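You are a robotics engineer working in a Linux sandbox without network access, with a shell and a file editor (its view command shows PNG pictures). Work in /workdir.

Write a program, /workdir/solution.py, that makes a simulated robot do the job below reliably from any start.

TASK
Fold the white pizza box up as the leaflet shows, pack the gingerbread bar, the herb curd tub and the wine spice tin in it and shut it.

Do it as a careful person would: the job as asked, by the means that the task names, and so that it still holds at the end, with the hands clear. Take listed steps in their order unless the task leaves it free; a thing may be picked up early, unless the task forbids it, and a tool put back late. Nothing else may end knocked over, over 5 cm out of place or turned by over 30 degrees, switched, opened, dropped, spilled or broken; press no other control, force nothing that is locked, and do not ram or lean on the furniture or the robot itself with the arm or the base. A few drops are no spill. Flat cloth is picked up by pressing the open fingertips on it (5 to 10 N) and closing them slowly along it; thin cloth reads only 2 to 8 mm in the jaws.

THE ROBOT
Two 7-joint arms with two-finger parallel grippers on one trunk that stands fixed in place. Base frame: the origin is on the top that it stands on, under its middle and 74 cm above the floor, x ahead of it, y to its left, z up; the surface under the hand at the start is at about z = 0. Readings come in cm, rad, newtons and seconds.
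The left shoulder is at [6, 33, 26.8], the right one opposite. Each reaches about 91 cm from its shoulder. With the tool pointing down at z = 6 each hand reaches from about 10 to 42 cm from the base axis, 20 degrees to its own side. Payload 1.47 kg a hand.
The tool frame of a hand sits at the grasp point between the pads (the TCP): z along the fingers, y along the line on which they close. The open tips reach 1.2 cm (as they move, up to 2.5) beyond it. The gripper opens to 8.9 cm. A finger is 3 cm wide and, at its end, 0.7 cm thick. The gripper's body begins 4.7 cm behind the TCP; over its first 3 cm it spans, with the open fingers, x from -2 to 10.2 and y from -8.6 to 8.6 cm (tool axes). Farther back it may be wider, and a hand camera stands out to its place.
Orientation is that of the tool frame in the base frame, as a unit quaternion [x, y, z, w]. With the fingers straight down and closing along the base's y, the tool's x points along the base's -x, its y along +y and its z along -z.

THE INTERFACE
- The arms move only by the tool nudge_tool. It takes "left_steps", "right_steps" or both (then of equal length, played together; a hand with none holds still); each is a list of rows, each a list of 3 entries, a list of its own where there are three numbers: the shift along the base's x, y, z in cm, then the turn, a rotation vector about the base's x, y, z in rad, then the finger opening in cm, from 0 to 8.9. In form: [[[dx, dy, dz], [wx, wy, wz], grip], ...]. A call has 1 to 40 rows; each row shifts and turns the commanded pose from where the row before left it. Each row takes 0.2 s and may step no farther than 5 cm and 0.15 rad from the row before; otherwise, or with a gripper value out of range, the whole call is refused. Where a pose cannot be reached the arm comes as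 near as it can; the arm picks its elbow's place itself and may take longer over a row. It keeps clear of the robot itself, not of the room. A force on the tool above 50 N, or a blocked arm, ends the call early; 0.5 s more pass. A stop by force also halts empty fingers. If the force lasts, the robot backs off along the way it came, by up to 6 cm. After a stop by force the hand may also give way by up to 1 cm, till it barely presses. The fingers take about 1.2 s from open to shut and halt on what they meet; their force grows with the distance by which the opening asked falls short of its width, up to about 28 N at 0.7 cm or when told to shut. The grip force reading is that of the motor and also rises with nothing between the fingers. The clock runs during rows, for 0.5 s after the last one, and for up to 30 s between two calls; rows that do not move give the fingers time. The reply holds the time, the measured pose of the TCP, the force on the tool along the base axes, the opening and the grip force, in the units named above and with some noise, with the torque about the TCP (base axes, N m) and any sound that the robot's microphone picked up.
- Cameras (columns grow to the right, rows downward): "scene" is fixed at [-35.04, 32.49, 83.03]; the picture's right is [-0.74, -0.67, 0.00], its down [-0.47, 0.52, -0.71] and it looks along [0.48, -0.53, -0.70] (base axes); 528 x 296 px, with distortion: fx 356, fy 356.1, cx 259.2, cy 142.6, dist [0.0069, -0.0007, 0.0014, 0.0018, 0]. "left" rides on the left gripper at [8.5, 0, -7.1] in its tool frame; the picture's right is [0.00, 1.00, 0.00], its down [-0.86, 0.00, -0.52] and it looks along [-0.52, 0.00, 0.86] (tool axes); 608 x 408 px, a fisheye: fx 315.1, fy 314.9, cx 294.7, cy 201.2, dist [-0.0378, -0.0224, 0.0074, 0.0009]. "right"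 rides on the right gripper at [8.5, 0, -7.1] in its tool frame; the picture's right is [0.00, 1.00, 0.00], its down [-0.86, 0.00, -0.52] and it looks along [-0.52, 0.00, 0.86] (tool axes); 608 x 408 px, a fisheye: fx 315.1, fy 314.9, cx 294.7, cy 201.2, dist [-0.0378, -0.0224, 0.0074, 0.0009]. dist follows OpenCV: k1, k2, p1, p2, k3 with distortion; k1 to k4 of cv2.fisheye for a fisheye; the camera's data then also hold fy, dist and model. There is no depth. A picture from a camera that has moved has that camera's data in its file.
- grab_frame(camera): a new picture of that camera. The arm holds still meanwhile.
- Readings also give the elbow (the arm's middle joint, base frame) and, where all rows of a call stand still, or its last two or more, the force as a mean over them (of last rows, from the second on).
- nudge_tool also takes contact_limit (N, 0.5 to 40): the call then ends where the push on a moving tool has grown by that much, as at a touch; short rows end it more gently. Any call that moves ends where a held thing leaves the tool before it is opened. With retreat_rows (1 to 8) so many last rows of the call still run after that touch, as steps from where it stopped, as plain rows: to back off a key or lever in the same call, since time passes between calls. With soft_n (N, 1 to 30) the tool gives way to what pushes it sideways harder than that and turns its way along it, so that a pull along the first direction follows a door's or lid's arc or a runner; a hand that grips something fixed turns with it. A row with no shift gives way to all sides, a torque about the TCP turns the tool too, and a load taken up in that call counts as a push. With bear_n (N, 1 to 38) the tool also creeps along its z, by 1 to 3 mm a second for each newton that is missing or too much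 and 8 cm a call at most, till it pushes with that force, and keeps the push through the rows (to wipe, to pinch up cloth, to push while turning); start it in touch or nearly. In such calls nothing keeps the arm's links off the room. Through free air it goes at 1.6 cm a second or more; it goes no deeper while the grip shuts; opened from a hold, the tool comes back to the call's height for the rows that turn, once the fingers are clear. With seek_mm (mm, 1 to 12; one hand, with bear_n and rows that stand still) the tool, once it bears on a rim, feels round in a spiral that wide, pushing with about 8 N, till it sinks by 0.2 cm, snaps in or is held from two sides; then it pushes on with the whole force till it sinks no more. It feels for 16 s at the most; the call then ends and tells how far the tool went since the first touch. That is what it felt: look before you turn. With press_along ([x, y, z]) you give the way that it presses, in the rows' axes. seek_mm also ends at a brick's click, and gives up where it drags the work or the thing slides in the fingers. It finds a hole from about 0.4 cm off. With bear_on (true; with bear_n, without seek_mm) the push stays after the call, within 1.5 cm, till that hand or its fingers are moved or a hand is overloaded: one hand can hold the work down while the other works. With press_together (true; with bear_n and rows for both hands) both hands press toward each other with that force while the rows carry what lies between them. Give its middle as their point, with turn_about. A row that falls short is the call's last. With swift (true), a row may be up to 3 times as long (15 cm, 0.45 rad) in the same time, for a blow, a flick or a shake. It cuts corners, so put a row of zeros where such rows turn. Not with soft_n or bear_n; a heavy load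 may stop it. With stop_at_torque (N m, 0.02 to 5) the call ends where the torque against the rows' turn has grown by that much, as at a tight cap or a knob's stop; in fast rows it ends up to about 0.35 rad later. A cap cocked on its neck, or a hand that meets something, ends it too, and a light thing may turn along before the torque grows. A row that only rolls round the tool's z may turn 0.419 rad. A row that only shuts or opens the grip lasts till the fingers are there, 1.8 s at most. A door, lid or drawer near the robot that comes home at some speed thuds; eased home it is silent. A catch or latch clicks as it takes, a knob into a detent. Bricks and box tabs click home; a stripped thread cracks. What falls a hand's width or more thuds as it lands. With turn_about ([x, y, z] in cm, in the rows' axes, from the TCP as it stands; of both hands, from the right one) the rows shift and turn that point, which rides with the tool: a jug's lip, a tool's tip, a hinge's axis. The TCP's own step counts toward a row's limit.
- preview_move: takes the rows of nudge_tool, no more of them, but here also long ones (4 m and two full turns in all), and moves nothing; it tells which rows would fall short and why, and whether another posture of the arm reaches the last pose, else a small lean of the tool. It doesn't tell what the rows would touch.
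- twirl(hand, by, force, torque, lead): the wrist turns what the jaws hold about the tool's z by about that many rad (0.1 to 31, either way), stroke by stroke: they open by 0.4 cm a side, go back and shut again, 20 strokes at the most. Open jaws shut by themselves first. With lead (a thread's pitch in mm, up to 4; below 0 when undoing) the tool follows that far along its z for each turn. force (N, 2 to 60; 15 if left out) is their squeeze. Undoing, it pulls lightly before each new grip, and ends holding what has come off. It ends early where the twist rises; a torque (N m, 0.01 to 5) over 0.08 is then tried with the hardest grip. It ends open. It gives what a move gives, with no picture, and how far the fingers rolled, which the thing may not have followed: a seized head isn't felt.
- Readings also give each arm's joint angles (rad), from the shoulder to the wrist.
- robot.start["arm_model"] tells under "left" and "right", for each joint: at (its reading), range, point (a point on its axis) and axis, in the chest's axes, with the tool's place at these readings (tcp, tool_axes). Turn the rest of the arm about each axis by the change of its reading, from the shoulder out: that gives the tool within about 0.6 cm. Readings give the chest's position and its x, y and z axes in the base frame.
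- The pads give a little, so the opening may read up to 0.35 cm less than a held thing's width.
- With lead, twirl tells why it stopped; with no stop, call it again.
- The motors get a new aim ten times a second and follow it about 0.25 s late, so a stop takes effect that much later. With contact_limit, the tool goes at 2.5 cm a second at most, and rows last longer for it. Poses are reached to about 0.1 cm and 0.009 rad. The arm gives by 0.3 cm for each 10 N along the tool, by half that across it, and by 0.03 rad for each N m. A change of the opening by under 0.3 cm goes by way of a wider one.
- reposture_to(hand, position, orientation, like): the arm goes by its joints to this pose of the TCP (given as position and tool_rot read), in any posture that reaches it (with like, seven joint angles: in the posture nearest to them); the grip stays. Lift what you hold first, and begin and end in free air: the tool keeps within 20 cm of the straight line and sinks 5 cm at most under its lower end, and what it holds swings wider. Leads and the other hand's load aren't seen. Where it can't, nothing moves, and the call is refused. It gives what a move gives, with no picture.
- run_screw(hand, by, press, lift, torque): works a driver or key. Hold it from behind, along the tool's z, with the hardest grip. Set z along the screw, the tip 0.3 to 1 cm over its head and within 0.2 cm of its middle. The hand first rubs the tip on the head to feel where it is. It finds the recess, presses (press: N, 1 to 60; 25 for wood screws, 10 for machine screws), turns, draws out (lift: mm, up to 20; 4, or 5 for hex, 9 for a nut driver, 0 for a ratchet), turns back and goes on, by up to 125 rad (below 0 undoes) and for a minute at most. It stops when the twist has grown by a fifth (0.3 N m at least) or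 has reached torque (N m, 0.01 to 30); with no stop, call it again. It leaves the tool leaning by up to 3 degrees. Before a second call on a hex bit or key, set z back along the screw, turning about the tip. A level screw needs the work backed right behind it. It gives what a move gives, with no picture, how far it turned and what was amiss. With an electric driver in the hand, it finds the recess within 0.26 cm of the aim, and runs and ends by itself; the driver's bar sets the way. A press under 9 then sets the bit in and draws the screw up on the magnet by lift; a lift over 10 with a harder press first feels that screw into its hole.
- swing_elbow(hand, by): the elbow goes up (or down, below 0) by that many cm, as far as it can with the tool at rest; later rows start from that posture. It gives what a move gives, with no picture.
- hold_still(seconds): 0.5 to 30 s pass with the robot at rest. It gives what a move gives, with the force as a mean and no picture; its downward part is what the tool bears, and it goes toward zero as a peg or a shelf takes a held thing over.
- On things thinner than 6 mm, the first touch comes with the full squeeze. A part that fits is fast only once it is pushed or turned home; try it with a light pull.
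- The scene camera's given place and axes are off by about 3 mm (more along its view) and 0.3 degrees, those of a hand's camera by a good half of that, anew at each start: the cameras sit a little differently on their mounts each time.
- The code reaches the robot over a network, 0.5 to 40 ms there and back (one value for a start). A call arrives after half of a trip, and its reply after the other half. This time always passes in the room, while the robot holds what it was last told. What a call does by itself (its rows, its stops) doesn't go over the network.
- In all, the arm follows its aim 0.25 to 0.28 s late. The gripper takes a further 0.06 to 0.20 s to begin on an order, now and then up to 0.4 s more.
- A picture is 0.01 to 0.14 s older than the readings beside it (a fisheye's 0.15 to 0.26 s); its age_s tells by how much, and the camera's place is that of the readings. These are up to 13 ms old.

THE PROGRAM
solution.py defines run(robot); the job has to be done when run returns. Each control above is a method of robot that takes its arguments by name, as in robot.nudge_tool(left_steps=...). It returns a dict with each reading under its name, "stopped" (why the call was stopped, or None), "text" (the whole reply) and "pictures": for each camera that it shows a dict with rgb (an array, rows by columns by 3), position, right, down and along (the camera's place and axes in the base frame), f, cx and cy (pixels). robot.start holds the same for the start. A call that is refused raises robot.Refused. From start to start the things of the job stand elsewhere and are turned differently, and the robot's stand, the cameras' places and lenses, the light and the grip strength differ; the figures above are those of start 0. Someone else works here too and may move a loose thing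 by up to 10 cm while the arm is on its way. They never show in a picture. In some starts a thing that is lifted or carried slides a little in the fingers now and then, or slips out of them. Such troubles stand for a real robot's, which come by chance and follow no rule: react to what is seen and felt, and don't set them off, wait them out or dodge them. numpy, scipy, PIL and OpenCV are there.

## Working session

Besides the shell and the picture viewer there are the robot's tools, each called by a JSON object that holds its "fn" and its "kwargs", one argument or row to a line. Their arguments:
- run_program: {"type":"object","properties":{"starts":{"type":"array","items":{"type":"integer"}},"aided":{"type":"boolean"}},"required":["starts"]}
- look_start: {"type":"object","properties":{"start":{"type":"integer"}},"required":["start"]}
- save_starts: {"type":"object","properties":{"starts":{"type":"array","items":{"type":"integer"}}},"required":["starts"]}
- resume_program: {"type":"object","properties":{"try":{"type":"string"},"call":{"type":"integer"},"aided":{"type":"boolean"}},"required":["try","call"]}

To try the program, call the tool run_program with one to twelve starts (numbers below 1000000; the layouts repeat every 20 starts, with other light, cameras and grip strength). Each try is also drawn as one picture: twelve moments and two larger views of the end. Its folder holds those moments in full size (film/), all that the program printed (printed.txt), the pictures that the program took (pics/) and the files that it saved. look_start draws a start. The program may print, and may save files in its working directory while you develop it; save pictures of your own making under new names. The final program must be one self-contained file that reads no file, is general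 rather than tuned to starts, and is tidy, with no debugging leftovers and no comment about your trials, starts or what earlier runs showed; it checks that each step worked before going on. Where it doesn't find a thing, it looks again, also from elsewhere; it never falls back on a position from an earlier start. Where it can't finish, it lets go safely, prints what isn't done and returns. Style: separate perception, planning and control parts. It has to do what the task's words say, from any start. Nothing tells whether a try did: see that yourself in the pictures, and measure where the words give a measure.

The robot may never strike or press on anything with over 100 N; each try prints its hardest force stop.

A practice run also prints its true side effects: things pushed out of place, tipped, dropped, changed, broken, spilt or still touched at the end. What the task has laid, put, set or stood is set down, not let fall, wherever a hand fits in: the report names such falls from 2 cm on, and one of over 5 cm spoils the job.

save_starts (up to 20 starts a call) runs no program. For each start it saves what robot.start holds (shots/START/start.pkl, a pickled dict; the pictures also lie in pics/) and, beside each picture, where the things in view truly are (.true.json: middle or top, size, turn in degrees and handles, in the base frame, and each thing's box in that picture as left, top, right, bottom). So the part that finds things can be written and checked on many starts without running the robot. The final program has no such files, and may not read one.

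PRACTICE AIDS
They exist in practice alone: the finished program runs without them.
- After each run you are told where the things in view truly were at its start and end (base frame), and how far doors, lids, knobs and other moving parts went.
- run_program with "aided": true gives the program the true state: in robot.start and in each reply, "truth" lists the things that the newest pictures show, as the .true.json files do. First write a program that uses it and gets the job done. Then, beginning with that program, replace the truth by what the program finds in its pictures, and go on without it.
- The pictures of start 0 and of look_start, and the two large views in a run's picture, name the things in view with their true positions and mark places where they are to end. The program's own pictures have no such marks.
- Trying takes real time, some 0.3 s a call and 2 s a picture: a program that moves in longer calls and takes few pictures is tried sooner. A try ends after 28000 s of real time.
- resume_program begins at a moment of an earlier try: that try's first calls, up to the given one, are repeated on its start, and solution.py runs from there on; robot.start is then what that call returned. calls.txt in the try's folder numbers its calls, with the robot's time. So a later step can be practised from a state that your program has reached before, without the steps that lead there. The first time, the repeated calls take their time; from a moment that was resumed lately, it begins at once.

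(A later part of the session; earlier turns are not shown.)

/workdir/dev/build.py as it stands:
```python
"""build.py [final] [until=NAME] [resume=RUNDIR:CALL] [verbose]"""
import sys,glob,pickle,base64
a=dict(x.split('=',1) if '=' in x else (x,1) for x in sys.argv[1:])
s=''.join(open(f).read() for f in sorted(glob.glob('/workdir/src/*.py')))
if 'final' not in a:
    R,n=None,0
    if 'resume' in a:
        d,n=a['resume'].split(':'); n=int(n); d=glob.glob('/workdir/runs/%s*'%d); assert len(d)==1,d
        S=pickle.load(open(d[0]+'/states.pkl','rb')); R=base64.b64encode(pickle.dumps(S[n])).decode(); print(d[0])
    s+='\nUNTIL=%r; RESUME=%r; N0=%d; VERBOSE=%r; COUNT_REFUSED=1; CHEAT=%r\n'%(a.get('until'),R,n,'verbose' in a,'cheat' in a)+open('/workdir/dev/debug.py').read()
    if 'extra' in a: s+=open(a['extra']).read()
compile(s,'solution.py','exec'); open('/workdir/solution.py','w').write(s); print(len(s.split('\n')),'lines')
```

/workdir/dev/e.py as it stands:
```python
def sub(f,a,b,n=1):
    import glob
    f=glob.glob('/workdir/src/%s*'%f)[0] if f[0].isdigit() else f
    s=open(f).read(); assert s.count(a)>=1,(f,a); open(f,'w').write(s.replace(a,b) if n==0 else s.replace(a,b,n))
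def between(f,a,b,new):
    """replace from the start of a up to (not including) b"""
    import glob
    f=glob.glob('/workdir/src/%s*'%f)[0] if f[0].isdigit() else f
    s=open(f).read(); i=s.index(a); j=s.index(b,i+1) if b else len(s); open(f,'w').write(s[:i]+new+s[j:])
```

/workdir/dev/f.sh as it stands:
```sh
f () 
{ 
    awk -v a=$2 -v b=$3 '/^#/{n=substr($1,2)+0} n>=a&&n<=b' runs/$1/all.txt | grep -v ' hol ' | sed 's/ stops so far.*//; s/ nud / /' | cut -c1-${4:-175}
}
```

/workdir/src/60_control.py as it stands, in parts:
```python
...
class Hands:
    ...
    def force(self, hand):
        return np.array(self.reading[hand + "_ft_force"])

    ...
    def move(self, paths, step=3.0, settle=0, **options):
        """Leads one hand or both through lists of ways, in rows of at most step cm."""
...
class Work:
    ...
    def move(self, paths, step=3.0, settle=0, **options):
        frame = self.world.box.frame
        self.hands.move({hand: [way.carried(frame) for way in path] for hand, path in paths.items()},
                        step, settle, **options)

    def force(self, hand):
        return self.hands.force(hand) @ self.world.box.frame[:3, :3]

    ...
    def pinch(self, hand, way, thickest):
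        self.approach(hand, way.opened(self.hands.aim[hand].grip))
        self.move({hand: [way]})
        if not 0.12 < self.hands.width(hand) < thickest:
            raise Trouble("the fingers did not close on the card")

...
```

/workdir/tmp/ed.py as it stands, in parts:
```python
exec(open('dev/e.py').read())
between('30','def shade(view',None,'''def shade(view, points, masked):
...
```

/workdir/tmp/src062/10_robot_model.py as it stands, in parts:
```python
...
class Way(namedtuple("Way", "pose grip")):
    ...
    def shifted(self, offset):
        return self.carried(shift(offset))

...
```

```bash
cd /workdir && grep -n "def pinch_front" -B75 -A60 src/70_job.py src/60_control.py | cut -c1-170 | head -220
```

```text
src/60_control.py-315-                depths[hand] += np.clip((7 - self.hands.force(hand)[2]) / 45, -0.2, 0.2)
src/60_control.py-316-
src/60_control.py-317-    def peel(self, worker, helper):
src/60_control.py-318-        hand, peel = worker
src/60_control.py-319-        self.hold(*helper, 2.2 * peel.push, peel.outward)
src/60_control.py-320-        self.move({hand: peel.lift(*self._seat(hand, peel))})
src/60_control.py-321-        lifted = length(self.force(hand)) > 3
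src/60_control.py-322-        self.move({hand: peel.leave() + peel.keys[-1:]})
src/60_control.py-323-        self.withdraw(helper)
src/60_control.py-324-        return lifted
src/60_control.py-325-
src/60_control.py-326-    def _seat(self, hand, peel):
src/60_control.py-327-        """Feels for the pose in which the pad pushes on the edge, just off the table."""
src/60_control.py-328-        for lower in (0, 0.06, 0.12):
src/60_control.py-329-            self.approach(hand, peel.at(peel.start, 0.5, peel.grip))
src/60_control.py-330-            for up in np.arange(0.03, -0.6, -0.07):
src/60_control.py-331-                self.move({hand: [peel.at(peel.start, up, peel.grip)]}, step=0.15, settle=2)
src/60_control.py-332-                if self.force(hand)[2] > 1.5:
src/60_control.py-333-                    break
src/60_control.py-334-            out, up = peel.reach - 0.6 * GIVE * peel.push, up + self.force(hand)[2] / 35 - lower
src/60_control.py-335-            for _ in range(8):
src/60_control.py-336-                self.move({hand: [peel.at(out, up, peel.grip)]}, step=0.3, settle=2)
src/60_control.py-337-                felt = self.force(hand)
src/60_control.py-338-                missing = peel.push - felt @ peel.outward
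src/60_control.py-339-                if felt[2] > 2 and missing < peel.push - 3:
src/60_control.py-340-                    up += (felt[2] - 0.7) / 45
src/60_control.py-341-                elif abs(missing) > 2:
src/60_control.py-342-                    out -= min(GIVE * missing, 0.6)
src/60_control.py-343-                else:
src/60_control.py-344-                    return out, up
src/60_control.py-345-                if out < peel.reach - GIVE * (peel.push - missing) - 1.5:
src/60_control.py-346-                    break
src/60_control.py-347-            self.move({hand: [self.way(hand).shifted(0.6 * Z), peel.at(peel.start, 1, peel.grip)]}, step=1)
src/60_control.py-348-        raise Trouble("the finger does not find the edge of the card")
src/60_control.py-349-
src/60_control.py-350-    def fold_side(self, worker, helper):
src/60_control.py-351-        hand, fold = worker
src/60_control.py-352-        self.hold(*helper, 31, fold.outward)
src/60_control.py-353-        self.approach(hand, fold.rise[0])
src/60_control.py-354-        self.move({hand: fold.rise}, step=0.6, settle=2)
src/60_control.py-355-        angle = 158
src/60_control.py-356-        while 2 < (felt := length(self.force(hand))) < (30 if angle < 175 else 21) and angle < 200:
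src/60_control.py-357-            angle += np.clip(0.6 * (23 - felt), 4, 7)
src/60_control.py-358-            self.move({hand: [fold.face(angle)]}, step=0.2, settle=2)
src/60_control.py-359-        self.move({hand: [fold.face(a) for a in (160, 140, 125, 110, 95, 80)] + fold.keys[-1:]}, step=1)
src/60_control.py-360-        self.withdraw(helper)
src/60_control.py-361-        return felt > 2
src/60_control.py-362-
src/60_control.py-363-    def fold_ear(self, worker, helper):
src/60_control.py-364-        hand, ear = worker
src/60_control.py-365-        self.hold(*helper, 15)
src/60_control.py-366-        self.approach(hand, ear.swing[0])
src/60_control.py-367-        self.move({hand: ear.swing}, step=1.5, settle=1)
src/60_control.py-368-        self.move({hand: ear.release + ear.keys[-1:]}, step=1.5)
src/60_control.py-369-        self.withdraw(helper)
src/60_control.py-370-        return True
src/60_control.py-371-
src/60_control.py-372-    def roll_front(self, worker, helper):
src/60_control.py-373-        hand, roll = worker
src/60_control.py-374-        self.hold(*helper, 32, Y)
src/60_control.py-375-        self.approach(hand, roll.rise[0])
src/60_control.py-376-        self.move({hand: roll.rise}, step=0.6)
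src/60_control.py-377-        self.move({hand: roll.flatten}, step=0.3, settle=2)
src/60_control.py-378-        self.move({hand: roll.roll}, step=0.6)
src/60_control.py-379-        clicks, lift = self.hands.clicks, 0 * Z
src/60_control.py-380-        for way, most in zip(roll.shove, (26, 26, 24, 17, 17, 17)):
src/60_control.py-381-            self.move({hand: [way.shifted(lift)]}, step=0.3, settle=2)
src/60_control.py-382-            lift = lift + np.clip((self.force(hand)[2] - 4) / 40, 0, 0.15) * Z
src/60_control.py-383-            if self.force(hand)[1] > most:
src/60_control.py-384-                break
src/60_control.py-385-        self.move({hand: roll.leave}, step=1)
src/60_control.py-386-        self._press_home(hand, roll.rim)
src/60_control.py-387-        self.withdraw(helper)
src/60_control.py-388-        return self.hands.clicks > clicks
src/60_control.py-389-
src/60_control.py:390:    def pinch_front(self, worker, helper):
src/60_control.py-391-        hand, pinch = worker
src/60_control.py-392-        self.hold(*helper, 18)
src/60_control.py-393-        self.approach(hand, pinch.rise[0])
src/60_control.py-394-        self.move({hand: pinch.rise}, step=0.6)
src/60_control.py-395-        self.move({hand: pinch.fold}, step=0.3)
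src/60_control.py-396-        clicks = self.hands.clicks
src/60_control.py-397-        self.pinch(hand, pinch.grasp, 1.6)
src/60_control.py-398-        self.move({hand: [pinch.grasp.shifted(-0.8 * Z), pinch.grasp.shifted(-0.4 * Z)]}, step=0.15, settle=2)
src/60_control.py-399-        self.unpinch(hand, 2.2)
src/60_control.py-400-        self.move({hand: [pinch.grasp.shifted(5 * Z).opened(2.2), pinch.grasp.shifted(5 * Z)]}, step=1)
src/60_control.py-401-        self._press_home(hand, pinch.rim)
src/60_control.py-402-        self.withdraw(helper)
src/60_control.py-403-        return self.hands.clicks > clicks
src/60_control.py-404-
src/60_control.py-405-    def _press_home(self, hand, rim):
src/60_control.py-406-        self.move({hand: [rim.shifted(2.2 * Z)]}, step=1)
src/60_control.py-407-        self.move({hand: [rim.shifted(0.9 * Z), rim]}, step=0.5, settle=2)
src/60_control.py-408-        self.move({hand: [rim.shifted(3 * Z)]})
src/60_control.py-409-
src/60_control.py-410-    def lift_lid(self, worker, helper):
src/60_control.py-411-        (hand, grip), (holder, tray) = worker, helper
src/60_control.py-412-        self.pinch(holder, tray.grasp, 1.4)
src/60_control.py-413-        self.move({holder: [tilted(tray.grasp, tilt) for tilt in np.linspace(0, tray.TILT, 5)]}, settle=2)
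src/60_control.py-414-        self.pinch(hand, grip.grasp, 0.6)
src/60_control.py-415-        lowering = stages((tray.TILT, 0, *grip.capture), (0, -0.6, *grip.stances[0]), 8)
src/60_control.py-416-        self.move({holder: [tilted(tray.grasp, tilt) for tilt, *_ in lowering],
src/60_control.py-417-                   hand: [tilted(grip.at(stance, slack), tilt) for tilt, slack, *stance in lowering]})
src/60_control.py-418-        self.unpinch(holder, tray.WIDE)
src/60_control.py-419-        self.move({holder: [tray.above, tray.above.opened(0), tray.press.contact.backed(7)]})
src/60_control.py-420-        self.hold(holder, tray.press, 25)
src/60_control.py-421-        self._bend(hand, grip, grip.stances, 5, -0.6)
src/60_control.py-422-        self.withdraw((holder, tray.press))
src/60_control.py-423-        return True
src/60_control.py-424-
src/60_control.py-425-    def raise_lid(self, worker, helper):
src/60_control.py-426-        """A pull keeps the lid in line with the back wall, so that it is the wall that bends."""
src/60_control.py-427-        return self.bend_lid(worker, helper, 6)
src/60_control.py-428-
src/60_control.py-429-    def bend_lid(self, worker, helper, pull=0):
src/60_control.py-430-        hand, grip = worker
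src/60_control.py-431-        self.hold(*helper, 22 + pull)
src/60_control.py-432-        self.pinch(hand, grip.grasp, 0.6)
src/60_control.py-433-        self._bend(hand, grip, [grip.capture, *grip.stances], pull, 0.0)
src/60_control.py-434-        self.withdraw(helper)
src/60_control.py-435-        return True
src/60_control.py-436-
src/60_control.py-437-    def _bend(self, hand, grip, stances, pull, slack):
src/60_control.py-438-        """Leads the pinched flap through stances, and keeps up a pull along the lid."""
src/60_control.py-439-        for start, end in zip(stances, stances[1:]):
src/60_control.py-440-            slack += np.clip(GIVE * (pull + self.force(hand) @ slope(start[0] + start[1])), -0.8, 0.5)
src/60_control.py-441-            self.move({hand: [grip.at(stance, slack) for stance in stages(start, end, 6)]}, settle=2)
src/60_control.py-442-            if self.hands.width(hand) < 0.12:
src/60_control.py-443-                raise Trouble("the flap has slipped out of the fingers")
src/60_control.py-444-        self.unpinch(hand, 4)
src/60_control.py-445-        self.move({hand: grip.keys[-1:]})
src/60_control.py-446-
src/60_control.py-447-    def fold_wing(self, worker, helper):
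src/60_control.py-448-        hand, wing = worker
src/60_control.py-449-        self.hold(*helper, 15)
src/60_control.py-450-        self.pinch(hand, wing.grasp, 0.6)
```

```bash
cd /workdir && cat tmp/x_roll.py && python3 - <<'E'
exec(open('dev/e.py').read())
sub('60','''        self.move({hand: [pinch.grasp.shifted(-0.8 * Z), pinch.grasp.shifted(-0.4 * Z)]}, step=0.15, settle=2)
''','''        for depth in np.arange(0.6, 1.7, 0.2):
            self.move({hand: [pinch.grasp.shifted(-depth * Z)]}, step=0.2, settle=2)
            if self.force(hand)[2] > 32:
                break
        self.move({hand: [pinch.grasp.shifted((0.7 - depth) * Z)]}, step=0.3)
''')
E
grep -n "def unpinch" -A14 src/60_control.py; grep -n "def pinch(" -A18 src/60_control.py; python3 dev/build.py verbose resume=079_start203:290 "until=lift the lid" extra=tmp/x_roll.py
```

```text
_mv=Work.move
def _split(self,paths,step=3.0,settle=0,**o):
    if len(paths)==1 and len(list(paths.values())[0])>3 and step in (0.6,0.3):
        (h,p),=paths.items()
        for w in p: _mv(self,{h:[w]},step,0,**o)
    else: _mv(self,paths,step,settle,**o)
Work.move=_split
Job.TRIES=1
285:    def unpinch(self, hand, opening):
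286-        self.move({hand: [self.way(hand).opened(opening)]})
287-
288-    def slide(self, slide):
289-        """Takes the box through the slide's places."""
290-        frames = on_table(slide.places)
291-        hand, grip = slide.cast[0]
292-        if isinstance(grip, SideGrip):
293-            self.pinch(hand, grip.grasp, 0.6)
294-            self.hands.move({hand: [grip.grasp.carried(frame) for frame in frames]}, step=1.5)
295-            self.world.box = Box(slide.places[-1], self.world.box.angles)
296-            self.unpinch(hand, 3)
297-        else:
298-            self.move({hand: [press.contact.shifted(0.4 * Z)] for hand, press in slide.cast}, 0.5, contact_limit=10)
299-            self._drag(slide.cast, frames)
279:    def pinch(self, hand, way, thickest):
280-        self.approach(hand, way.opened(self.hands.aim[hand].grip))
281-        self.move({hand: [way]})
282-        if not 0.12 < self.hands.width(hand) < thickest:
283-            raise Trouble("the fingers did not close on the card")
284-
285-    def unpinch(self, hand, opening):
286-        self.move({hand: [self.way(hand).opened(opening)]})
287-
288-    def slide(self, slide):
289-        """Takes the box through the slide's places."""
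290-        frames = on_table(slide.places)
291-        hand, grip = slide.cast[0]
292-        if isinstance(grip, SideGrip):
293-            self.pinch(hand, grip.grasp, 0.6)
294-            self.hands.move({hand: [grip.grasp.carried(frame) for frame in frames]}, step=1.5)
295-            self.world.box = Box(slide.places[-1], self.world.box.angles)
296-            self.unpinch(hand, 3)
297-        else:
/workdir/runs/079_start203
2973 lines
```

{"fn": "resume_program", "kwargs": {
  "try": "079_start203",
  "call": 290,
  "aided": true
}}

```text
start 203: the program ran to its end; ended at 649 s after 50 calls; force stops 0; side effects: none; picture: runs/082_start203/film.png
truly, at the start (base frame, cm): white pizza box middle [15.5, 2.5, 0.2], turned 175.0 degrees; gingerbread bar middle [37.1, -32.1, 1.0], turned 88.0 degrees; white pizza box inside top [15.4, 2.3, 0.3], turned 175.0 degrees; herb curd tub middle [19.5, 32.9, 1.3], turned 161.0 degrees; wine spice tin middle [31.3, 21.9, 1.1], turned -53.0 degrees; leaflet middle [49.0, 5.0, 13.3], turned -87.0 degrees; white pizza box left back ear middle [25.0, -9.3, 0.2], turned to 0.0 degrees (shut 90.0, open 0.0); white pizza box left side middle [26.0, 1.6, 0.2], turned to 0.0 degrees (shut 90.0, open 0.0); white pizza box left lid wing middle [23.2, -20.1, 0.2], turned to 0.0 degrees (shut 90.0, open 0.0); white pizza box left front ear middle [26.9, 12.8, 0.2], turned to -0.0 degrees (shut 90.0, open 0.0); white pizza box back wall middle [14.5, -8.5, 0.2], turned to -0.0 degrees (shut 90.0, open 0.0); white pizza box inner wall middle [16.8, 19.0, 0.2], turned to 0.0 degrees (shut 90.0, open 0.0); white pizza box lid middle [13.7, -19.0, 0.2], turned to 0.0 degrees (shut 90.0, open 0.0);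 white pizza box wall top middle [16.6, 16.3, 0.2], turned to -0.0 degrees (shut 90.0, open 0.0); white pizza box front wall middle [16.4, 13.6, 0.2], turned to -0.0 degrees (shut 90.0, open 0.0)
truly, at the end (base frame, cm): white pizza box middle [26.6, -4.3, 0.2], turned 164.0 degrees; gingerbread bar middle [37.1, -32.1, 1.0], turned 88.0 degrees; white pizza box inside top [26.6, -4.5, 0.3], turned 164.0 degrees; herb curd tub middle [19.5, 32.9, 1.3], turned 161.0 degrees; wine spice tin middle [31.3, 21.9, 1.1], turned -53.0 degrees; white pizza box inner wall middle [29.2, 4.8, 5.4], turned to 75.5 degrees (shut 90.0, open 0.0); white pizza box wall top middle [29.7, 6.9, 4.2], turned to 33.8 degrees (shut 90.0, open 0.0); white pizza box right front ear middle [23.9, 5.2, 2.5], turned to 87.8 degrees (shut 90.0, open 0.0); white pizza box right side middle [18.8, -2.2, 2.6], turned to 90.6 degrees (shut 90.0, open 0.0); white pizza box front wall middle [29.3, 5.5, 2.0], turned to 50.8 degrees (shut 90.0, open 0.0); white pizza box left lid wing middle [29.9, -28.1, 0.2], turned to 0.0 degrees (shut 90.0, open 0.0); white pizza box left front ear middle [33.9, 2.4, 2.5], turned to 87.7 degrees (shut 90.0, open 0.0); white pizza box right back ear middle [19.0, -11.2, 2.5], turned to 82.8 degrees (shut 90.0, open 0.0); white pizza box lid middle [20.8, -25.2, 0.2], turned to -0.0 degrees (shut 90.0, open 0.0); white pizza box lid flap middle [18.1, -34.9, 0.2], turned to 0.0 degrees (shut 90.0, open 0.0); white pizza box left back ear middle [29.5, -14.2, 2.5], turned to 82.6 degrees (shut 90.0, open 0.0)
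truly, parts that move: white pizza box left back ear turns from 90 (shut) to 0 (open) degrees: 0 at the start, 0 to 82.7 on the way, 82.6 at the end; white pizza box left side turns from 90 (shut) to 0 (open) degrees: 0 at the start, 0 to 90.6 on the way, 90.5 at the end; white pizza box left lid wing turns from 90 (shut) to 0 (open) degrees: 0 at the start, 0 to 0 on the way, 0 at the end; white pizza box left front ear turns from 90 (shut) to 0 (open) degrees: -0 at the start, -0 to 90.1 on the way, 87.7 at the end; white pizza box back wall turns from 90 (shut) to 0 (open) degrees: -0 at the start, -0 to 0.3 on the way, 0 at the end; white pizza box inner wall turns from 90 (shut) to 0 (open) degrees: 0 at the start, 0 to 128.4 on the way, 75.5 at the end; white pizza box lid turns from 90 (shut) to 0 (open) degrees: 0 at the start, -0.3 to 0 on the way, -0 at the end; white pizza box wall top turns from 90 (shut) to 0 (open) degrees: -0 at the start, -0 to 60.5 on the way, 33.8 at the end
Stopped, as rolling the front wall does not succeed. Not done: rolling the front wall, folding the back wall, folding the flap, folding the left wing, folding the right wing, packing the gingerbread bar, packing the herb curd tub, packing the wine spice tin, tucking the lid in, pressing the lid shut.
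```

```bash
cd /workdir && . dev/f.sh; f 082_start203 305 345 200
```

```text
#305 605 L(-0.00 -7.77 3.51) w8.88 F(0 0 -1) R(0.06 7.62 0.62) w0.04 F(4 3 16) d(-0.1 0.2 0) FW=46 WT=26 IW=75 LS=90 LFE=87 LBE=83 RS=90 RFE=87 RBE=83 
#306 606 L(0.10 -6.70 4.08) w8.88 F(0 -0 0) R(0.06 7.62 0.62) w0.04 F(2 2 17) d(-0.1 0.2 0) FW=57 WT=26 IW=75 LS=90 LFE=88 LBE=83 RS=90 RFE=88 RBE=83 
#307 607 L(0.04 -5.56 4.54) w8.88 F(1 -1 1) R(0.06 7.62 0.62) w0.04 F(4 2 18) d(-0.1 0.2 0) FW=72 WT=26 IW=75 LS=90 LFE=89 LBE=83 RS=90 RFE=89 RBE=83 
#308 608 L(0.05 -4.25 4.59) w8.88 F(1 -2 0) R(0.06 7.62 0.61) w0.04 F(3 1 17) d(-0.1 0.2 0) FW=88 WT=26 IW=75 LS=90 LFE=90 LBE=83 RS=90 RFE=90 RBE=83 
#309 610 L(-0.08 -4.46 5.70) w8.88 F(1 -2 0) R(0.05 7.61 0.61) w0.04 F(3 2 17) d(-0.1 0.2 0) FW=87 WT=26 IW=75 LS=90 LFE=90 LBE=83 RS=90 RFE=90 RBE=83 
#310 611 L(0.01 -5.10 5.46) w7.52 F(-0 -1 -1) R(0.05 7.61 0.61) w0.04 F(4 2 18) d(-0.1 0.2 0) FW=88 WT=26 IW=75 LS=90 LFE=90 LBE=83 RS=90 RFE=90 RBE=83 
#311 612 L(-0.01 -5.82 5.29) w6.06 F(-1 -1 -1) R(0.05 7.61 0.61) w0.04 F(2 3 17) d(-0.1 0.2 0) FW=88 WT=26 IW=75 LS=90 LFE=90 LBE=83 RS=90 RFE=90 RBE=83 
#312 613 L(-0.00 -6.38 5.17) w5.10 F(0 -2 2) R(0.05 7.61 0.61) w0.04 F(3 3 17) d(-0.1 0.2 0) FW=86 WT=26 IW=75 LS=90 LFE=89 LBE=83 RS=90 RFE=89 RBE=83 
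#313 614 L(0.02 -6.86 4.97) w3.98 F(1 -2 -0) R(0.05 7.61 0.61) w0.04 F(2 2 18) d(-0.1 0.2 0) FW=87 WT=26 IW=75 LS=90 LFE=89 LBE=83 RS=90 RFE=89 RBE=83 
#314 615 L(0.02 -7.14 4.91) w3.25 F(-0 -2 -1) R(0.04 7.61 0.61) w0.04 F(2 2 16) d(-0.1 0.2 0) FW=88 WT=26 IW=75 LS=90 LFE=90 LBE=83 RS=90 RFE=90 RBE=83 
#315 617 L(-0.05 -7.22 3.47) w3.25 F(0 -1 1) R(0.04 7.61 0.61) w0.04 F(2 2 16) d(-0.1 0.2 0) FW=85 WT=33 IW=95 LS=90 LFE=89 LBE=83 RS=90 RFE=89 RBE=83 
#316 618 L(0.03 -7.31 1.80) w2.98 F(-1 1 2) R(0.04 7.61 0.61) w0.04 F(3 1 17) d(-0.1 0.2 0) FW=88 WT=37 IW=113 LS=90 LFE=90 LBE=83 RS=90 RFE=90 RBE=83 
#317 619 L(0.08 -7.62 1.75) w2.28 F(-0 3 -1) R(0.03 7.61 0.61) w0.04 F(3 2 17) d(-0.1 0.2 0) FW=89 WT=37 IW=121 LS=90 LFE=90 LBE=83 RS=90 RFE=90 RBE=83 
#318 620 L(0.05 -7.91 1.81) w1.65 F(-0 3 -1) R(0.02 7.57 0.61) w0.04 F(2 1 16) d(-0.1 0.2 0) FW=90 WT=38 IW=128 LS=90 LFE=90 LBE=83 RS=90 RFE=90 RBE=83 
#319 622 L(-0.04 -8.14 1.79) w1.35 F(-1 6 0) R(-0.03 7.43 0.61) w0.04 F(2 -2 15) d(-0.2 0.0 0) FW=91 WT=45 IW=126 LS=90 LFE=90 LBE=83 RS=90 RFE=90 RBE=83 
#320 622 L(-0.04 -8.18 1.79) w1.26 F(-1 4 -1) R(-0.02 7.42 0.61) w0.04 F(1 -1 15) d(-0.2 0.0 0) FW=91 WT=48 IW=125 LS=90 LFE=90 LBE=83 RS=90 RFE=90 RBE=83 
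#321 624 L(-0.04 -8.33 1.77) w0.92 F(-1 3 -1) R(-0.02 7.41 0.61) w0.04 F(2 -1 14) d(-0.2 -0.1 0) FW=91 WT=55 IW=124 LS=90 LFE=90 LBE=83 RS=90 RFE=90 RBE=83 
#322 625 L(-0.04 -8.34 1.75) w0.92 F(4 -3 14) R(-0.02 7.41 0.61) w0.04 F(2 -2 15) d(-0.2 0.0 0) FW=91 WT=58 IW=121 LS=90 LFE=90 LBE=83 RS=91 RFE=90 RBE=83 
#323 626 L(-0.04 -8.33 1.75) w0.92 F(6 -5 20) R(-0.03 7.41 0.61) w0.04 F(3 -2 14) d(-0.2 0.0 0) FW=91 WT=59 IW=121 LS=91 LFE=90 LBE=83 RS=91 RFE=90 RBE=83 
#324 628 L(-0.05 -8.32 1.74) w0.92 F(7 -6 23) R(-0.04 7.42 0.61) w0.04 F(1 -1 15) d(-0.2 0.0 0) FW=90 WT=59 IW=120 LS=91 LFE=90 LBE=83 RS=91 RFE=90 RBE=83 
#325 629 L(-0.06 -8.31 1.74) w0.92 F(10 -6 28) R(-0.04 7.44 0.61) w0.04 F(1 -1 14) d(-0.2 0.0 0) FW=90 WT=60 IW=120 LS=91 LFE=90 LBE=83 RS=91 RFE=90 RBE=83 
#326 631 L(-0.07 -8.31 1.73) w0.92 F(9 -7 31) R(-0.05 7.44 0.61) w0.04 F(2 -1 14) d(-0.2 0.0 0) FW=90 WT=60 IW=120 LS=91 LFE=90 LBE=83 RS=91 RFE=90 RBE=83 
#327 632 L(-0.09 -8.30 1.72) w0.92 F(12 -10 38) R(-0.05 7.45 0.61) w0.04 F(1 -1 14) d(-0.2 0.0 0) FW=90 WT=60 IW=119 LS=91 LFE=90 LBE=83 RS=91 RFE=90 RBE=83 
#328 633 L(-0.09 -8.30 1.70) w0.92 F(5 -4 21) R(-0.06 7.45 0.61) w0.04 F(0 -1 13) d(-0.2 0.0 0) FW=90 WT=60 IW=119 LS=91 LFE=90 LBE=83 RS=91 RFE=90 RBE=83 
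#329 635 L(-0.11 -8.26 1.75) w2.24 F(0 2 2) R(-0.06 7.45 0.61) w0.04 F(0 -1 14) d(-0.2 0.0 0) FW=90 WT=51 IW=115 LS=91 LFE=90 LBE=83 RS=91 RFE=90 RBE=83 
#330 637 L(0.11 -8.38 6.77) w0.00 F(1 -0 -1) R(-0.07 7.42 0.61) w0.04 F(1 -1 14) d(-0.2 0.0 -1) FW=52 WT=34 IW=76 LS=90 LFE=88 LBE=83 RS=91 RFE=88 RBE=83 
#331 638 L(0.06 -8.29 6.99) w0.00 F(1 -0 0) R(-0.07 7.42 0.61) w0.04 F(2 -1 14) d(-0.2 0.0 -1) FW=52 WT=34 IW=76 LS=90 LFE=88 LBE=83 RS=91 RFE=88 RBE=83 
#332 640 L(0.06 -8.12 5.09) w0.00 F(1 -0 5) R(-0.07 7.42 0.61) w0.04 F(1 -1 14) d(-0.2 0.0 -1) FW=51 WT=36 IW=87 LS=90 LFE=88 LBE=83 RS=91 RFE=88 RBE=83 
#333 641 L(0.09 -8.15 7.97) w0.00 F(1 -1 0) R(-0.07 7.43 0.61) w0.04 F(0 -1 14) d(-0.2 0.0 -1) FW=51 WT=34 IW=76 LS=90 LFE=88 LBE=83 RS=91 RFE=88 RBE=83 
#334 643 R(-1.95 7.57 8.31) w0.04 F(-0 1 -1) d(-0.2 0.0 -1) FW=51 WT=34 IW=76 LS=90 LFE=88 LBE=83 RS=91 RFE=88 RBE=83 
#335 645 rep L(7.02 -5.09 35.13) w0.00 F(1 -0 0) q[ 1.1 -0.9  0.   2.5  0.1  1.   1.1] d(-0.2 0.0 -1)  
#336 648 rep R(-8.02 25.56 34.64) w0.04 F(0 0 1) q[-0.4 -0.5  0.   2.1  0.3  2.   2.8] d(-0.2 0.0 -1)  
>>>   saw [ 26.6  -4.2 164.8] FW=42(51) WT=60(34) IW=56(76)
>>> NOT felt right
>>> !! Stopped, as rolling the front wall does not succeed. Not done: rolling the front wall, folding the back wall, folding the flap, folding the left wing, folding the right wing, packing the ginger
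>>> END cpu 55 real 142 FW=51 WT=34 IW=76 LFE=88 LBE=83 RS=91 RFE=88 RBE=83
```

```bash
cd /workdir && grep -n "FrontPinch\|pinch_front\|TrayTilt" src/*.py && sed -n 1,135p src/70_job.py
```

```text
src/40_motions.py:165:class FrontPinch(Motion):
src/40_motions.py:211:class TrayTilt(Motion):
src/40_motions.py:437:        name, action = "pinch the front wall into its slots", "pinch_front"
src/40_motions.py:438:        casts = either_way([FrontPinch(s * X, box.angles["front wall"]) for s in SIGNS],
src/40_motions.py:464:                             (0, 10, 25, 40), TrayTilt.TILT)
src/40_motions.py:465:        helpers = [TrayTilt(sx, s * X) for sx in SIGNS for s in SIGNS]
src/60_control.py:390:    def pinch_front(self, worker, helper):


# ======================================================================================
# The job
# ======================================================================================

class Lookout:
    """Takes pictures and keeps the world up to date with them."""

    def __init__(self, hands, pilot, world):
        self.hands, self.pilot, self.world = hands, pilot, world

    def views(self, pictures):
        parts = [self.pilot.balls(hand) for hand in HANDS] + [self.world.room.stand_balls()]
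        centres, radii = (np.concatenate(part) for part in zip(*parts))
        return [View(picture, (centres, radii + 0.4)) for picture in pictures]

    def snap(self, cameras):
        self.hands.rest()
        return self.views([self.hands.picture(camera) for camera in cameras])

    def view_from_above(self, points):
        with suppress(Trouble):
            self.pilot.overlook(points)
        return self.snap([*HANDS, "scene"])

    def survey(self):
        """Finds the table, the leaflet, the flat blank and the goods."""
        world, room = self.world, self.world.room
        first = self.views(self.hands.robot.start["pictures"].values())
        room.table = find_table(first)
        self.pilot.raise_hands()
        views = []
        for offset in (0 * X, 6 * X + 10 * Y, 6 * X - 10 * Y):
            views += self.view_from_above(Pilot.AHEAD + offset)
            room.table = find_table(first + views)
            room.leaflet = find_leaflet(views, room)
            if room.leaflet is not None:
                break
        else:
            raise Trouble("the leaflet is not to be seen")
        self.spot_goods(views)
        flat = Box(np.zeros(3), dict.fromkeys(PANELS, 0.0))
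        world.box = find_box(views, room, flat, world.clutter())
        self.inspect()

    def inspect(self, outcomes=({},), doubts=()):
        """Measures the box from above; it may have any of the folds in outcomes."""
        world, room = self.world, self.world.room
        guesses = [world.box.folded(outcome) for outcome in outcomes]
        for offset in (0 * X, 6 * X + 6 * Y, -6 * Y):
            views = self.view_from_above(guesses[0].corners + offset)
            self.spot_goods(views)
            measure = partial(measure_box, views, room, doubts=dict(doubts), masked=world.clutter())
            box = measure(guesses) or measure([find_box(views, room, guess, world.clutter()) for guess in guesses])
            if box:
                world.box = box.settled()
                return
        raise Trouble("the box does not look as it should")

    def confirm_box(self):
        """Makes sure, with the hands over it, that the box has stayed where it was."""
        world = self.world
        fit = BoxFit(self.snap([*HANDS, "scene"]), world.room, [world.box], world.clutter())
        offset = fit.best([world.box], {}).place - world.box.place
        if length(offset[:2]) > 1.0 or abs(wrap(offset[2])) > 3:
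            raise Trouble("the box has been moved")

    def confirm_good(self, hand, good):
        """Measures a good from the hand over it, and makes sure that it has stayed where it was."""
        last = self.world.loose[good]
        place = find_good(self.snap([hand]), self.world.room, good, last, 4)
        if place is None or length((place - last)[:2]) > 2 or abs(wrap(2 * (place - last)[2])) > 30:
            del self.world.loose[good]
            raise Trouble(f"the {good.name} has been moved")
        self.world.loose[good] = np.r_[place[:2], last[2] + wrap(2 * (place - last)[2]) / 2]

    def confirm_release(self, hand, good, goal, floor):
        """Measures a good from the hand that has just set it down."""
        place = find_good(self.snap([hand]), self.world.room, good, goal, 4, floor)
        if place is not None:
            self.world.loose[good] = place

    def spot_goods(self, views):
        for good in self.world.unpacked():
            last = self.world.loose.get(good)
            place = find_good(views, self.world.room, good, last, np.inf if last is None else 13)
            if place is not None and (last is None or length((place - last)[:2]) > 1):
                self.world.loose[good] = place

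    def spot_tipped_bar(self, views, *near):
        return find_tipped_bar(views, self.world.room, self.world.clutter() + self.world.box.solids(), *near)


class Job:
    """Does the leaflet's tasks in their order, and packs the goods before the lid is shut."""

    TRIES = 8
    SEARCH_SPOTS = ((24, 0), (26, 28), (26, -28), (12, 12), (12, -40), (40, 0), (40, 40), (40, -45))

    def __init__(self, robot):
        self.hands = Hands(robot)
        arms = {hand: self.hands.arm(hand) for hand in HANDS}
        self.world = World(Room([arm.shoulder for arm in arms.values()]))
        clearance = Clearance(self.world, arms)
        self.stager, self.router = Stager(clearance), Router(clearance)
        self.pilot, self.work = Pilot(self.hands, self.router), Work(self.hands, self.world)
        self.lookout = Lookout(self.hands, self.pilot, self.world)
        self.tasks = FOLDING + CLOSING

    def undone(self):
        return ([task.name for task in self.tasks if task in FOLDING]
                + [f"packing the {good.name}" for good in self.world.unpacked()]
                + [task.name for task in self.tasks if task in CLOSING])

    def run(self):
        self.lookout.survey()
        self.search()
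        while self.tasks:
            if self.tasks[0] in CLOSING and self.world.unpacked():
                self.pack(self.world.unpacked()[0])
            else:
                self.achieve(self.tasks[0])
                self.tasks.pop(0)

    def achieve(self, task):
        for _ in range(self.TRIES):
            step = task.next_step(self.world.box)
            later = foreseen(self.world.box.folded(step.outcomes[0]), self.tasks)
            felt_right = self.attempt(step, later)
            if felt_right and task.done(self.world.box):
                return
        raise Trouble(f"{task.name} does not succeed")

    def attempt(self, step, later):
```

```bash
cd /workdir && sed -n 1,164p src/40_motions.py
```

```text
# ======================================================================================
# Planning: what one hand can do to the box, in the box frame
# ======================================================================================

class Motion:
    """Its keys are the ways that span it, from the one it hovers at to the one it leaves at.

    It may touch the panels in touches, and cost is what speaks against it at any place.
    """
    keys = ()
    touches = ()
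    cost = 0.0

    @cached_property
    def trail(self):
        """The keys, with more ways between those that lie far apart."""
        ways = self.keys[:1]
        for start, end in zip(self.keys, self.keys[1:]):
            offset, turn = difference(start.pose, end.pose)
            count = int((length(offset) + 12 * length(turn)) / 10) + 1
            ways += [Way(each, end.grip) for each in between(start.pose, end.pose, count)]
        return ways


def slope(angle):
    """The direction that rises from Y by this angle."""
    return vec(0, cos(angle), sin(angle))


def lid_point(back, lid, along, inward=0.0):
    """A point so far along the lid from its hinge, and so far off its inner face."""
    return (vec(0, END_Y, CARD / 2) + WALL * slope(back) + along * slope(back + lid)
            + inward * slope(back + lid + 90))


def finger_corner(point, rotation, toward):
    """The way that puts on a point the wide edge of the closed fingers that faces a direction."""
    return tip_at(point, rotation, along=FINGER_THICKNESS * np.sign(rotation[:, 1] @ toward))


class Press(Motion):
    """Closed fingers that hold a flat panel down."""

    def __init__(self, x, y, camera, lean=0 * Z, cost=0.0):
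        rotation = down(camera, lean)
        lowest = PAD_HALF_WIDTH * abs(rotation[2, 0]) + FINGER_THICKNESS * abs(rotation[2, 1])
        self.contact = tip_at(vec(x, y, CARD + lowest), rotation)
        self.keys = [self.contact.backed(8), self.contact]
        self.cost = cost + length(lean) / 40


class PadStroke(Motion):
    """The pad of the outer finger at a panel's free edge, in the plane across a hinge."""

    def __init__(self, hinge, outward, camera):
        self.hinge, self.outward = hinge, outward
        self.rotation = down(camera, 6 * outward)

    def at(self, out, up, grip):
        along = np.sign(self.rotation[:, 1] @ self.outward) * grip / 2
        return tip_at(self.hinge + out * self.outward + up * Z, self.rotation, grip, along=along)


class Peel(PadStroke):
    """Pushes on the edge of a flat panel and lifts it by friction, which breaks its crease.

    The arc lists the angles that the edge goes through, with the slack that it is given there.
    """

    def __init__(self, hinge, outward, camera, reach, grip, push, arc, touches):
        super().__init__(hinge, outward, camera)
        self.reach, self.grip, self.push, self.arc, self.touches = reach, grip, push, arc, touches
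        self.start = reach + 0.9
        self.keys = [self.at(self.start, 8, grip), self.at(self.start, 0, grip),
                     self.lift(reach - 1, 0)[-1], self.at(self.start, 8, grip)]

    def lift(self, out, up):
        return [self.at((out + slack) * cos(angle), up + (out + slack) * sin(angle), self.grip)
                for angle, slack in self.arc]

    def leave(self):
        return [self.at(self.reach - 0.9, 3.8, self.grip), self.at(self.start, 3.6, self.grip)]


def side_peel(sx, y, camera):
    arc = ((4, 0), (14, -0.1), (28, -0.1), (42, -0.05), (52, 0))
    return Peel(vec(sx * SIDE_X, y, 0), sx * X, camera, WALL, 4.5, 14, arc, [side_of(sx)])


def front_peel(x, camera):
    """With a slack arc, it is the inner of the two close creases that breaks."""
    arc = ((3, 0), (10, 0.05), (20, 0.2), (30, 0.33), (40, 0.42), (50, 0.5), (60, 0.55))
    return Peel(vec(x, -13.85, 0), -Y, camera, 5.15, 5.0, 12, arc, FRONT)


class SideFold(PadStroke):
    """Straddles the edge of a lifted side and takes it far past upright, to spring back to upright."""

    def __init__(self, sx, y, camera, now):
        super().__init__(vec(sx * SIDE_X, y, 0), sx * X, camera)
        self.touches = [side_of(sx), ear_of(sx, -1), ear_of(sx, 1)]
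        if now < 32:
            self.rise = [self.at(out, up, 3.5) for out, up in (
                (5.6, 0.55), (4.6, 0.55), (4.15, 1.2), (3.75, 1.8), (3.35, 2.3), (2.8, 2.8), (2.1, 3.1))]
        else:
            self.rise = [self.at(WALL * cos(now) + 1.6, WALL * sin(now) - 1.7, 3.5)]
        self.keys = [self.rise[0].shifted(7.5 * Z), self.rise[0], self.face(90), self.face(165), self.at(1.2, 8, 2.5)]
        self.rise += [self.face(angle) for angle in (75, 90, 105, 120, 130, 140, 150, 158) if angle > now]

    def face(self, angle):
        radius = 3.9 + 0.02 * max(angle - 158, 0)
        return self.at(radius * cos(angle) + 0.15 * sin(angle),
                       0.15 + radius * sin(angle) - 0.15 * cos(angle), 2.5)


class EarFold(Motion):
    """Closed fingers that swing an ear far in, so that it springs back to square."""

    def __init__(self, sx, sy, camera):
        self.sx, self.sy, self.rotation = sx, sy, down(camera)
        self.touches = [ear_of(sx, sy), side_of(sx)]
        self.cost = abs(camera @ Y)
        self.swing = [self.at(angle) for angle in range(-68, 164, 11)]
        self.release = [self.at(angle) for angle in (147, 129, 111, 93, 75)]
        self.keys = [self.swing[0].shifted(6.5 * Z), self.swing[0], self.at(70), self.swing[-1],
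                     self.at(75).shifted(6.5 * Z)]

    def at(self, angle):
        along = cos(angle) * self.sy * Y - sin(angle) * self.sx * X
        behind = sin(angle) * self.sy * Y + cos(angle) * self.sx * X
        clear = np.abs(behind @ self.rotation) @ (PAD_HALF_WIDTH, FINGER_THICKNESS, 0) + CARD / 2
        return tip_at(vec(self.sx * SIDE_X, self.sy * EAR_Y, 1.2) + 4 * along + clear * behind, self.rotation)


class FrontRoll(Motion):
    """The narrow side of the closed fingers rolls the front wall over the ears, into its slots.

    On the way their tips press the wall's top flat, as else one of its two creases may take all the bend.
    """

    touches = [*FRONT, ear_of(-1, -1), ear_of(1, -1)]

    def __init__(self, sx, tilt):
        def at(x, out, up, lean, edge, tilted=0):
            rotation = down(-Y, -lean * Y + tilted * X)
            return tip_at(vec(sx * x, -END_Y - out, up), rotation, across=edge * PAD_HALF_WIDTH)

        self.cost = abs(tilt) / 40
        self.rise = [at(4.4, out, up, 8, -1, tilt) for out, up in (
            (11.85, 0.55), (9.6, 0.5), (9, 1.8), (8.3, 3.1), (6.6, 5), (4.3, 6.4))]
        self.rise += [at(3, 1.5, 7.2, 8, -1, tilt), at(2, -1, 7.6, 8, -1), at(1, -2.2, 7.2, 10, -1)]
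        self.flatten = [at(1, 0.6, 5.5, 12, 1), at(1, 0.6, 4.85, 0, 1)]
        self.roll = [at(1, out, up, lean, 1) for out, up, lean in (
            (0.3, 5.4, 6), (-3.7, 5.5, 12), (-3.6, 4.6, 10), (-3.2, 3.3, 6), (-2.5, 2.3, 2), (-2.6, 1.6, 0),
            (-2.7, 0.8, 0), (-2.6, 0.45, 0))]
        self.shove = [at(1, out, 0.45, 0, 1) for out in (-1.6, -0.8, -0.2, 0.3, 0.8, 1.3)]
        self.leave = [at(1, -2.5, 0.8, 0, 1), at(1, -3.5, 4, 0, 1), at(1, -3.5, 7, 6, 1)]
        self.rim = on_rim(-Y)
        self.keys = [self.rise[0].shifted(7 * Z), self.rise[0], self.rise[-2], self.roll[1],
                     self.roll[2], self.roll[-1], self.rim.shifted(3 * Z)]
```

```bash
cd /workdir && sed -n 385,480p src/40_motions.py && sed -n 135,200p src/70_job.py && sed -n 225,284p src/60_control.py
```

```text
def either_hand(motions):
    return [((hand, motion),) for motion in motions for hand in HANDS]


def holders(spots, leans=(0 * Z,)):
    return [Press(x, y, camera, lean) for x, y in spots for lean in leans for camera in (X, -X, Y, -Y)]


def side_step(sx, box):
    """A flat side is peeled off the table first, with the holder in line with the push."""
    name, casts = side_of(sx), []
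    if box.angles[name] < 9:
        for y in (-4.5, 0, 4.5):
            helpers = holders([(-sx * x, 0.8 * y) for x in (1.5, 3)], [-sx * a * X for a in (8, 18)])
            casts += either_way([side_peel(sx, y, s * Y) for s in SIGNS], helpers)
        return Step(f"lift the {name}", "peel", casts, [{name: 10}, {name: 52}],
                    [{name: 19}, {}], {name: 12})
    for y in (-4.5, 4.5):
        spots = [(-sx * x, -np.sign(y) * across) for x, across in ((5.5, 1), (4.5, 4), (2.5, 5))]
        helpers = holders(spots, [0 * Z, -10 * sx * X, -10 * np.sign(y) * Y])
        casts += either_way([SideFold(sx, y, s * Y, box.angles[name]) for s in SIGNS], helpers)
    ears = [ear_of(sx, sy) for sy in SIGNS]
    return Step(f"fold up the {name}", "fold_side", casts, [{name: 10}, {name: 60}, {name: 140}],
                [{name: 92, **dict.fromkeys(ears, -40)}, {name: 76, **dict.fromkeys(ears, -15)}, {name: 55}, {}],
                {name: 10, **dict.fromkeys(ears, 10)}, [name])


def ear_step(sx, sy, box):
    name = ear_of(sx, sy)
    workers = [EarFold(sx, sy, camera) for camera in (X, -X, Y, -Y)]
    helpers = holders([(0, -6.5 * sy), (0, -11 * sy), (-4 * sx, -5 * sy), (0, 10 + 12 * (sy > 0))])
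    return Step(f"fold in the {name}", "fold_ear", either_way(workers, helpers), [{}],
                [{name: 82}, {name: 50}, {name: 10}, {}], {name: 12, side_of(sx): 4})


def front_folds(*angles):
    return dict(zip(FRONT, angles))


def front_step(box):
    """The flat front wall is curled first, so that the fingers can get under it."""
    if box.height_of("inner wall") < 0.9:
        casts = [cast for sx in SIGNS for cast in either_way(
            [front_peel(4.4 * sx, s * X) for s in SIGNS], holders([(3.5 * sx, 0), (3.5 * sx, 5)]))]
        return Step("lift the front wall", "peel", casts, [front_folds(5, 40, 0)],
                    [front_folds(2, 8, 8), {}], front_folds(3, 8, 8))
    leans = [0 * Z, 10 * Y, 15 * X, -15 * X]
    if box.angles["wall top"] + box.angles["inner wall"] < 75:
        name, action = "roll the front wall into its slots", "roll_front"
        casts = [cast for sx in SIGNS for cast in either_way(
            [FrontRoll(sx, tilt) for tilt in (-8, 0, 8)], holders([(0, 7.5), (-2 * sx, 7.5)], leans))]
    else:
        name, action = "pinch the front wall into its slots", "pinch_front"
        casts = either_way([FrontPinch(s * X, box.angles["front wall"]) for s in SIGNS],
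                           holders([(0, 7.5), (0, 11)], leans))
    return Step(name, action, casts, [front_folds(10, 0, 0), front_folds(50, 10, 10), front_folds(90, 20, 20)],
                [front_folds(90, 83, 96), front_folds(45, 28, 72), front_folds(20, 28, 72),
                 front_folds(40, 50, 35), front_folds(30, 15, 15), {}],
                front_folds(8, 8, 8), FRONT)


def lid_folds(*angles):
    return dict(zip(LID_CHAIN, angles))


def flap_grips(capture, stances, skews, tilt=0):
    return [FlapGrip(s * skew, camera, capture, stances, tilt)
            for skew in skews for s in SIGNS for camera in (X, -X)]


def lid_holders(y=-3):
    return holders([(-3, y), (3, y)], [0 * Z, -10 * Y, 10 * X, -10 * X])


def lid_step(box):
    """While the lid lies flat, the tray is tipped so that the other hand can take the flap."""
    back, lid, flap = box.stance
    if box.height_of("flap") < 6:
        workers = flap_grips((back - 5, lid - 4, 34), [(25, 8, 15), (42, 8, 8), (60, 8, 0), (36, 6, 0)],
                             (0, 10, 25, 40), TrayTilt.TILT)
        helpers = [TrayTilt(sx, s * X) for sx in SIGNS for s in SIGNS]
        return Step("lift the lid", "lift_lid", either_way(workers, helpers),
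                    [lid_folds(6, 0), lid_folds(20, 0), lid_folds(60, 8)],
                    [lid_folds(26, 4, 3), lid_folds(5, 16, 3), {}], lid_folds(12, 6, 10))
    stances = [(40, 8, 0), (60, 8, 0), (78, 8, -4), (92, 10, -8), (52, 8, 0)]
    return Step("raise the back wall and the lid", "raise_lid",
                either_way(flap_grips(box.stance, stances, (10, 25, 40)), lid_holders(-1.5)),
                [{}, lid_folds(60, 8), lid_folds(90, 12)], [lid_folds(40, 6, 0), {}], lid_folds(12, 8, 10))


def flap_step(box):
    stances = [(56, 48, -10), (38, 20, 30), (35, 14, 75), (34, 14, 115), (38, 19, 60)]
    return Step("crease the lid and fold in the flap", "bend_lid",
                either_way(flap_grips(box.stance, stances, (10, 25, 40)), lid_holders()),
                [{}, lid_folds(56, 48), lid_folds(34, 14)],
                [lid_folds(39, 15, 58), lid_folds(39, 15, 20), {}], lid_folds(8, 8, 15))
    def attempt(self, step, later):
        """Does a step and looks at the result; tells whether it felt right."""
        outcomes, doubts, felt_right, missed = [{}], {}, False, False
        with self.recovering(step):
            cast = self.stage(step, later).cast
            self.hover(cast)
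            outcomes, doubts = step.outcomes, step.doubts
            felt_right = getattr(self.work, step.action)(*cast)
            missed = not felt_right
        self.look(outcomes, doubts)
        if missed:
            self.world.box = step.after_a_miss(self.world.box)
        return felt_right

    @contextmanager
    def recovering(self, step):
        try:
            yield
        except Trouble as trouble:
            print(f"Could not {step.name}, as {trouble}.")
            self.stager.failed(step, {hand: self.hands.pose(hand) for hand in HANDS})
            self.pilot.let_go()

    def look(self, *expected):
        self.lookout.inspect(*expected)
        self.search()

    def search(self):
        """Looks all over the table for the goods whose places are not known."""
        lookout, spots = self.lookout, iter(2 * self.SEARCH_SPOTS)
        while missing := self.world.missing():
            if (spot := next(spots, None)) is None:
                raise Trouble(f"the {missing[0].name} is not to be found")
            try:
                views = lookout.view_from_above(area_round(*spot))
                lookout.spot_goods(views)
                if BAR in self.world.missing() and (place := lookout.spot_tipped_bar(views)) is not None:
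                    self.lay_bar_flat(place)
            except Trouble as trouble:
                print(f"Could not go on with the search there, as {trouble}.")
                self.pilot.let_go()

    def lay_bar_flat(self, place):
        """Looks at a bar on edge from both sides, and pushes it over from that with the almonds."""
        for turn in (0, 180):
            cost, hand, ways = self.router.toppling(place + turn * Z)
            if cost > CLASH:
                continue
            self.pilot.make_way_for(hand, ways)
            self.pilot.go(hand, ways[0])
            views = self.lookout.snap([hand])
            seen = self.lookout.spot_tipped_bar(views, place + turn * Z, 4)
            if seen is not None and shows_almonds(views[0], seen):
                ways = [way.carried(on_table(seen)) for way in Topple.keys]
                self.hands.move({hand: ways}, step=0.5, contact_limit=10)
                self.lookout.spot_goods(self.lookout.view_from_above(area_round(*seen[:2])))
                return

    def stage(self, step, later, *toll):
        """Clears the goods away and slides the box until a step can be done, and gives its plan."""
        slides, hoped = 0, np.inf
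        for _ in range(9):
            plan = self.stager.plan(step, later, slides == 0, *toll)
            if plan.cost > hoped and slides < 4:
                plan = self.stager.plan(step, later, True, *toll)
            if plan.cost > 2 * CLASH:
        """Frees both hands from whatever they touch, and draws them back along their fingers."""
        for hand in HANDS:
            way = Way(self.hands.pose(hand), self.hands.aim[hand].grip)
            if way.pose[2, 3] > self.HIGH:
                continue
            with suppress(Trouble):
                if self.hands.width(hand) > way.grip + 0.15:
                    way = way.opened(min(self.hands.width(hand) + 2, 8.9))
                    self.hands.move({hand: [way]}, settle=4)
                self.hands.move({hand: [way.backed(7)]}, step=1)


class Work:
    """The actions on the box. Each begins and ends with the hands hovering at their motions.

    An action raises Trouble where it cannot go on, and tells whether the result felt right.
    """

    def __init__(self, hands, world):
        self.hands, self.world = hands, world

    def move(self, paths, step=3.0, settle=0, **options):
        frame = self.world.box.frame
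        self.hands.move({hand: [way.carried(frame) for way in path] for hand, path in paths.items()},
                        step, settle, **options)

    def force(self, hand):
        return self.hands.force(hand) @ self.world.box.frame[:3, :3]

    def way(self, hand):
        return self.hands.aim[hand].carried(np.linalg.inv(self.world.box.frame))

    def approach(self, hand, way):
        self.move({hand: [way]}, step=0.5, contact_limit=10)

    def withdraw(self, *roles):
        self.move({hand: [motion.keys[0].opened(self.hands.aim[hand].grip)] for hand, motion in roles}, step=1.5)

    def hold(self, hand, press, force, brace=0 * Z):
        """Presses the card down; braced, the fingers lean against a push that is to come."""
        self.approach(hand, press.contact.shifted(0.5 * Z))
        inward = apply(np.linalg.inv(self.world.box.frame), self.hands.arm(hand).shoulder[None])[0]
        deeper = 0.3 * unit((inward - press.contact.pose[:3, 3]) * (1, 1, 0)) - Z
        offset = force / 45 * deeper
        for _ in range(6):
            self.move({hand: [press.contact.shifted(offset)]}, step=0.15, settle=2)
            felt = self.force(hand)
            slack = (felt + 5 * brace) @ brace * (felt[2] > force / 2)
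            if felt[2] > 0.87 * force and abs(slack) < 3:
                return
            offset = offset + np.clip((force - felt[2]) / 35, 0, 0.5) * deeper + 0.8 * GIVE * slack * brace
        if felt[2] < 0.7 * force:
            raise Trouble("the holding hand finds nothing to press on")

    def pinch(self, hand, way, thickest):
        self.approach(hand, way.opened(self.hands.aim[hand].grip))
        self.move({hand: [way]})
        if not 0.12 < self.hands.width(hand) < thickest:
            raise Trouble("the fingers did not close on the card")
```

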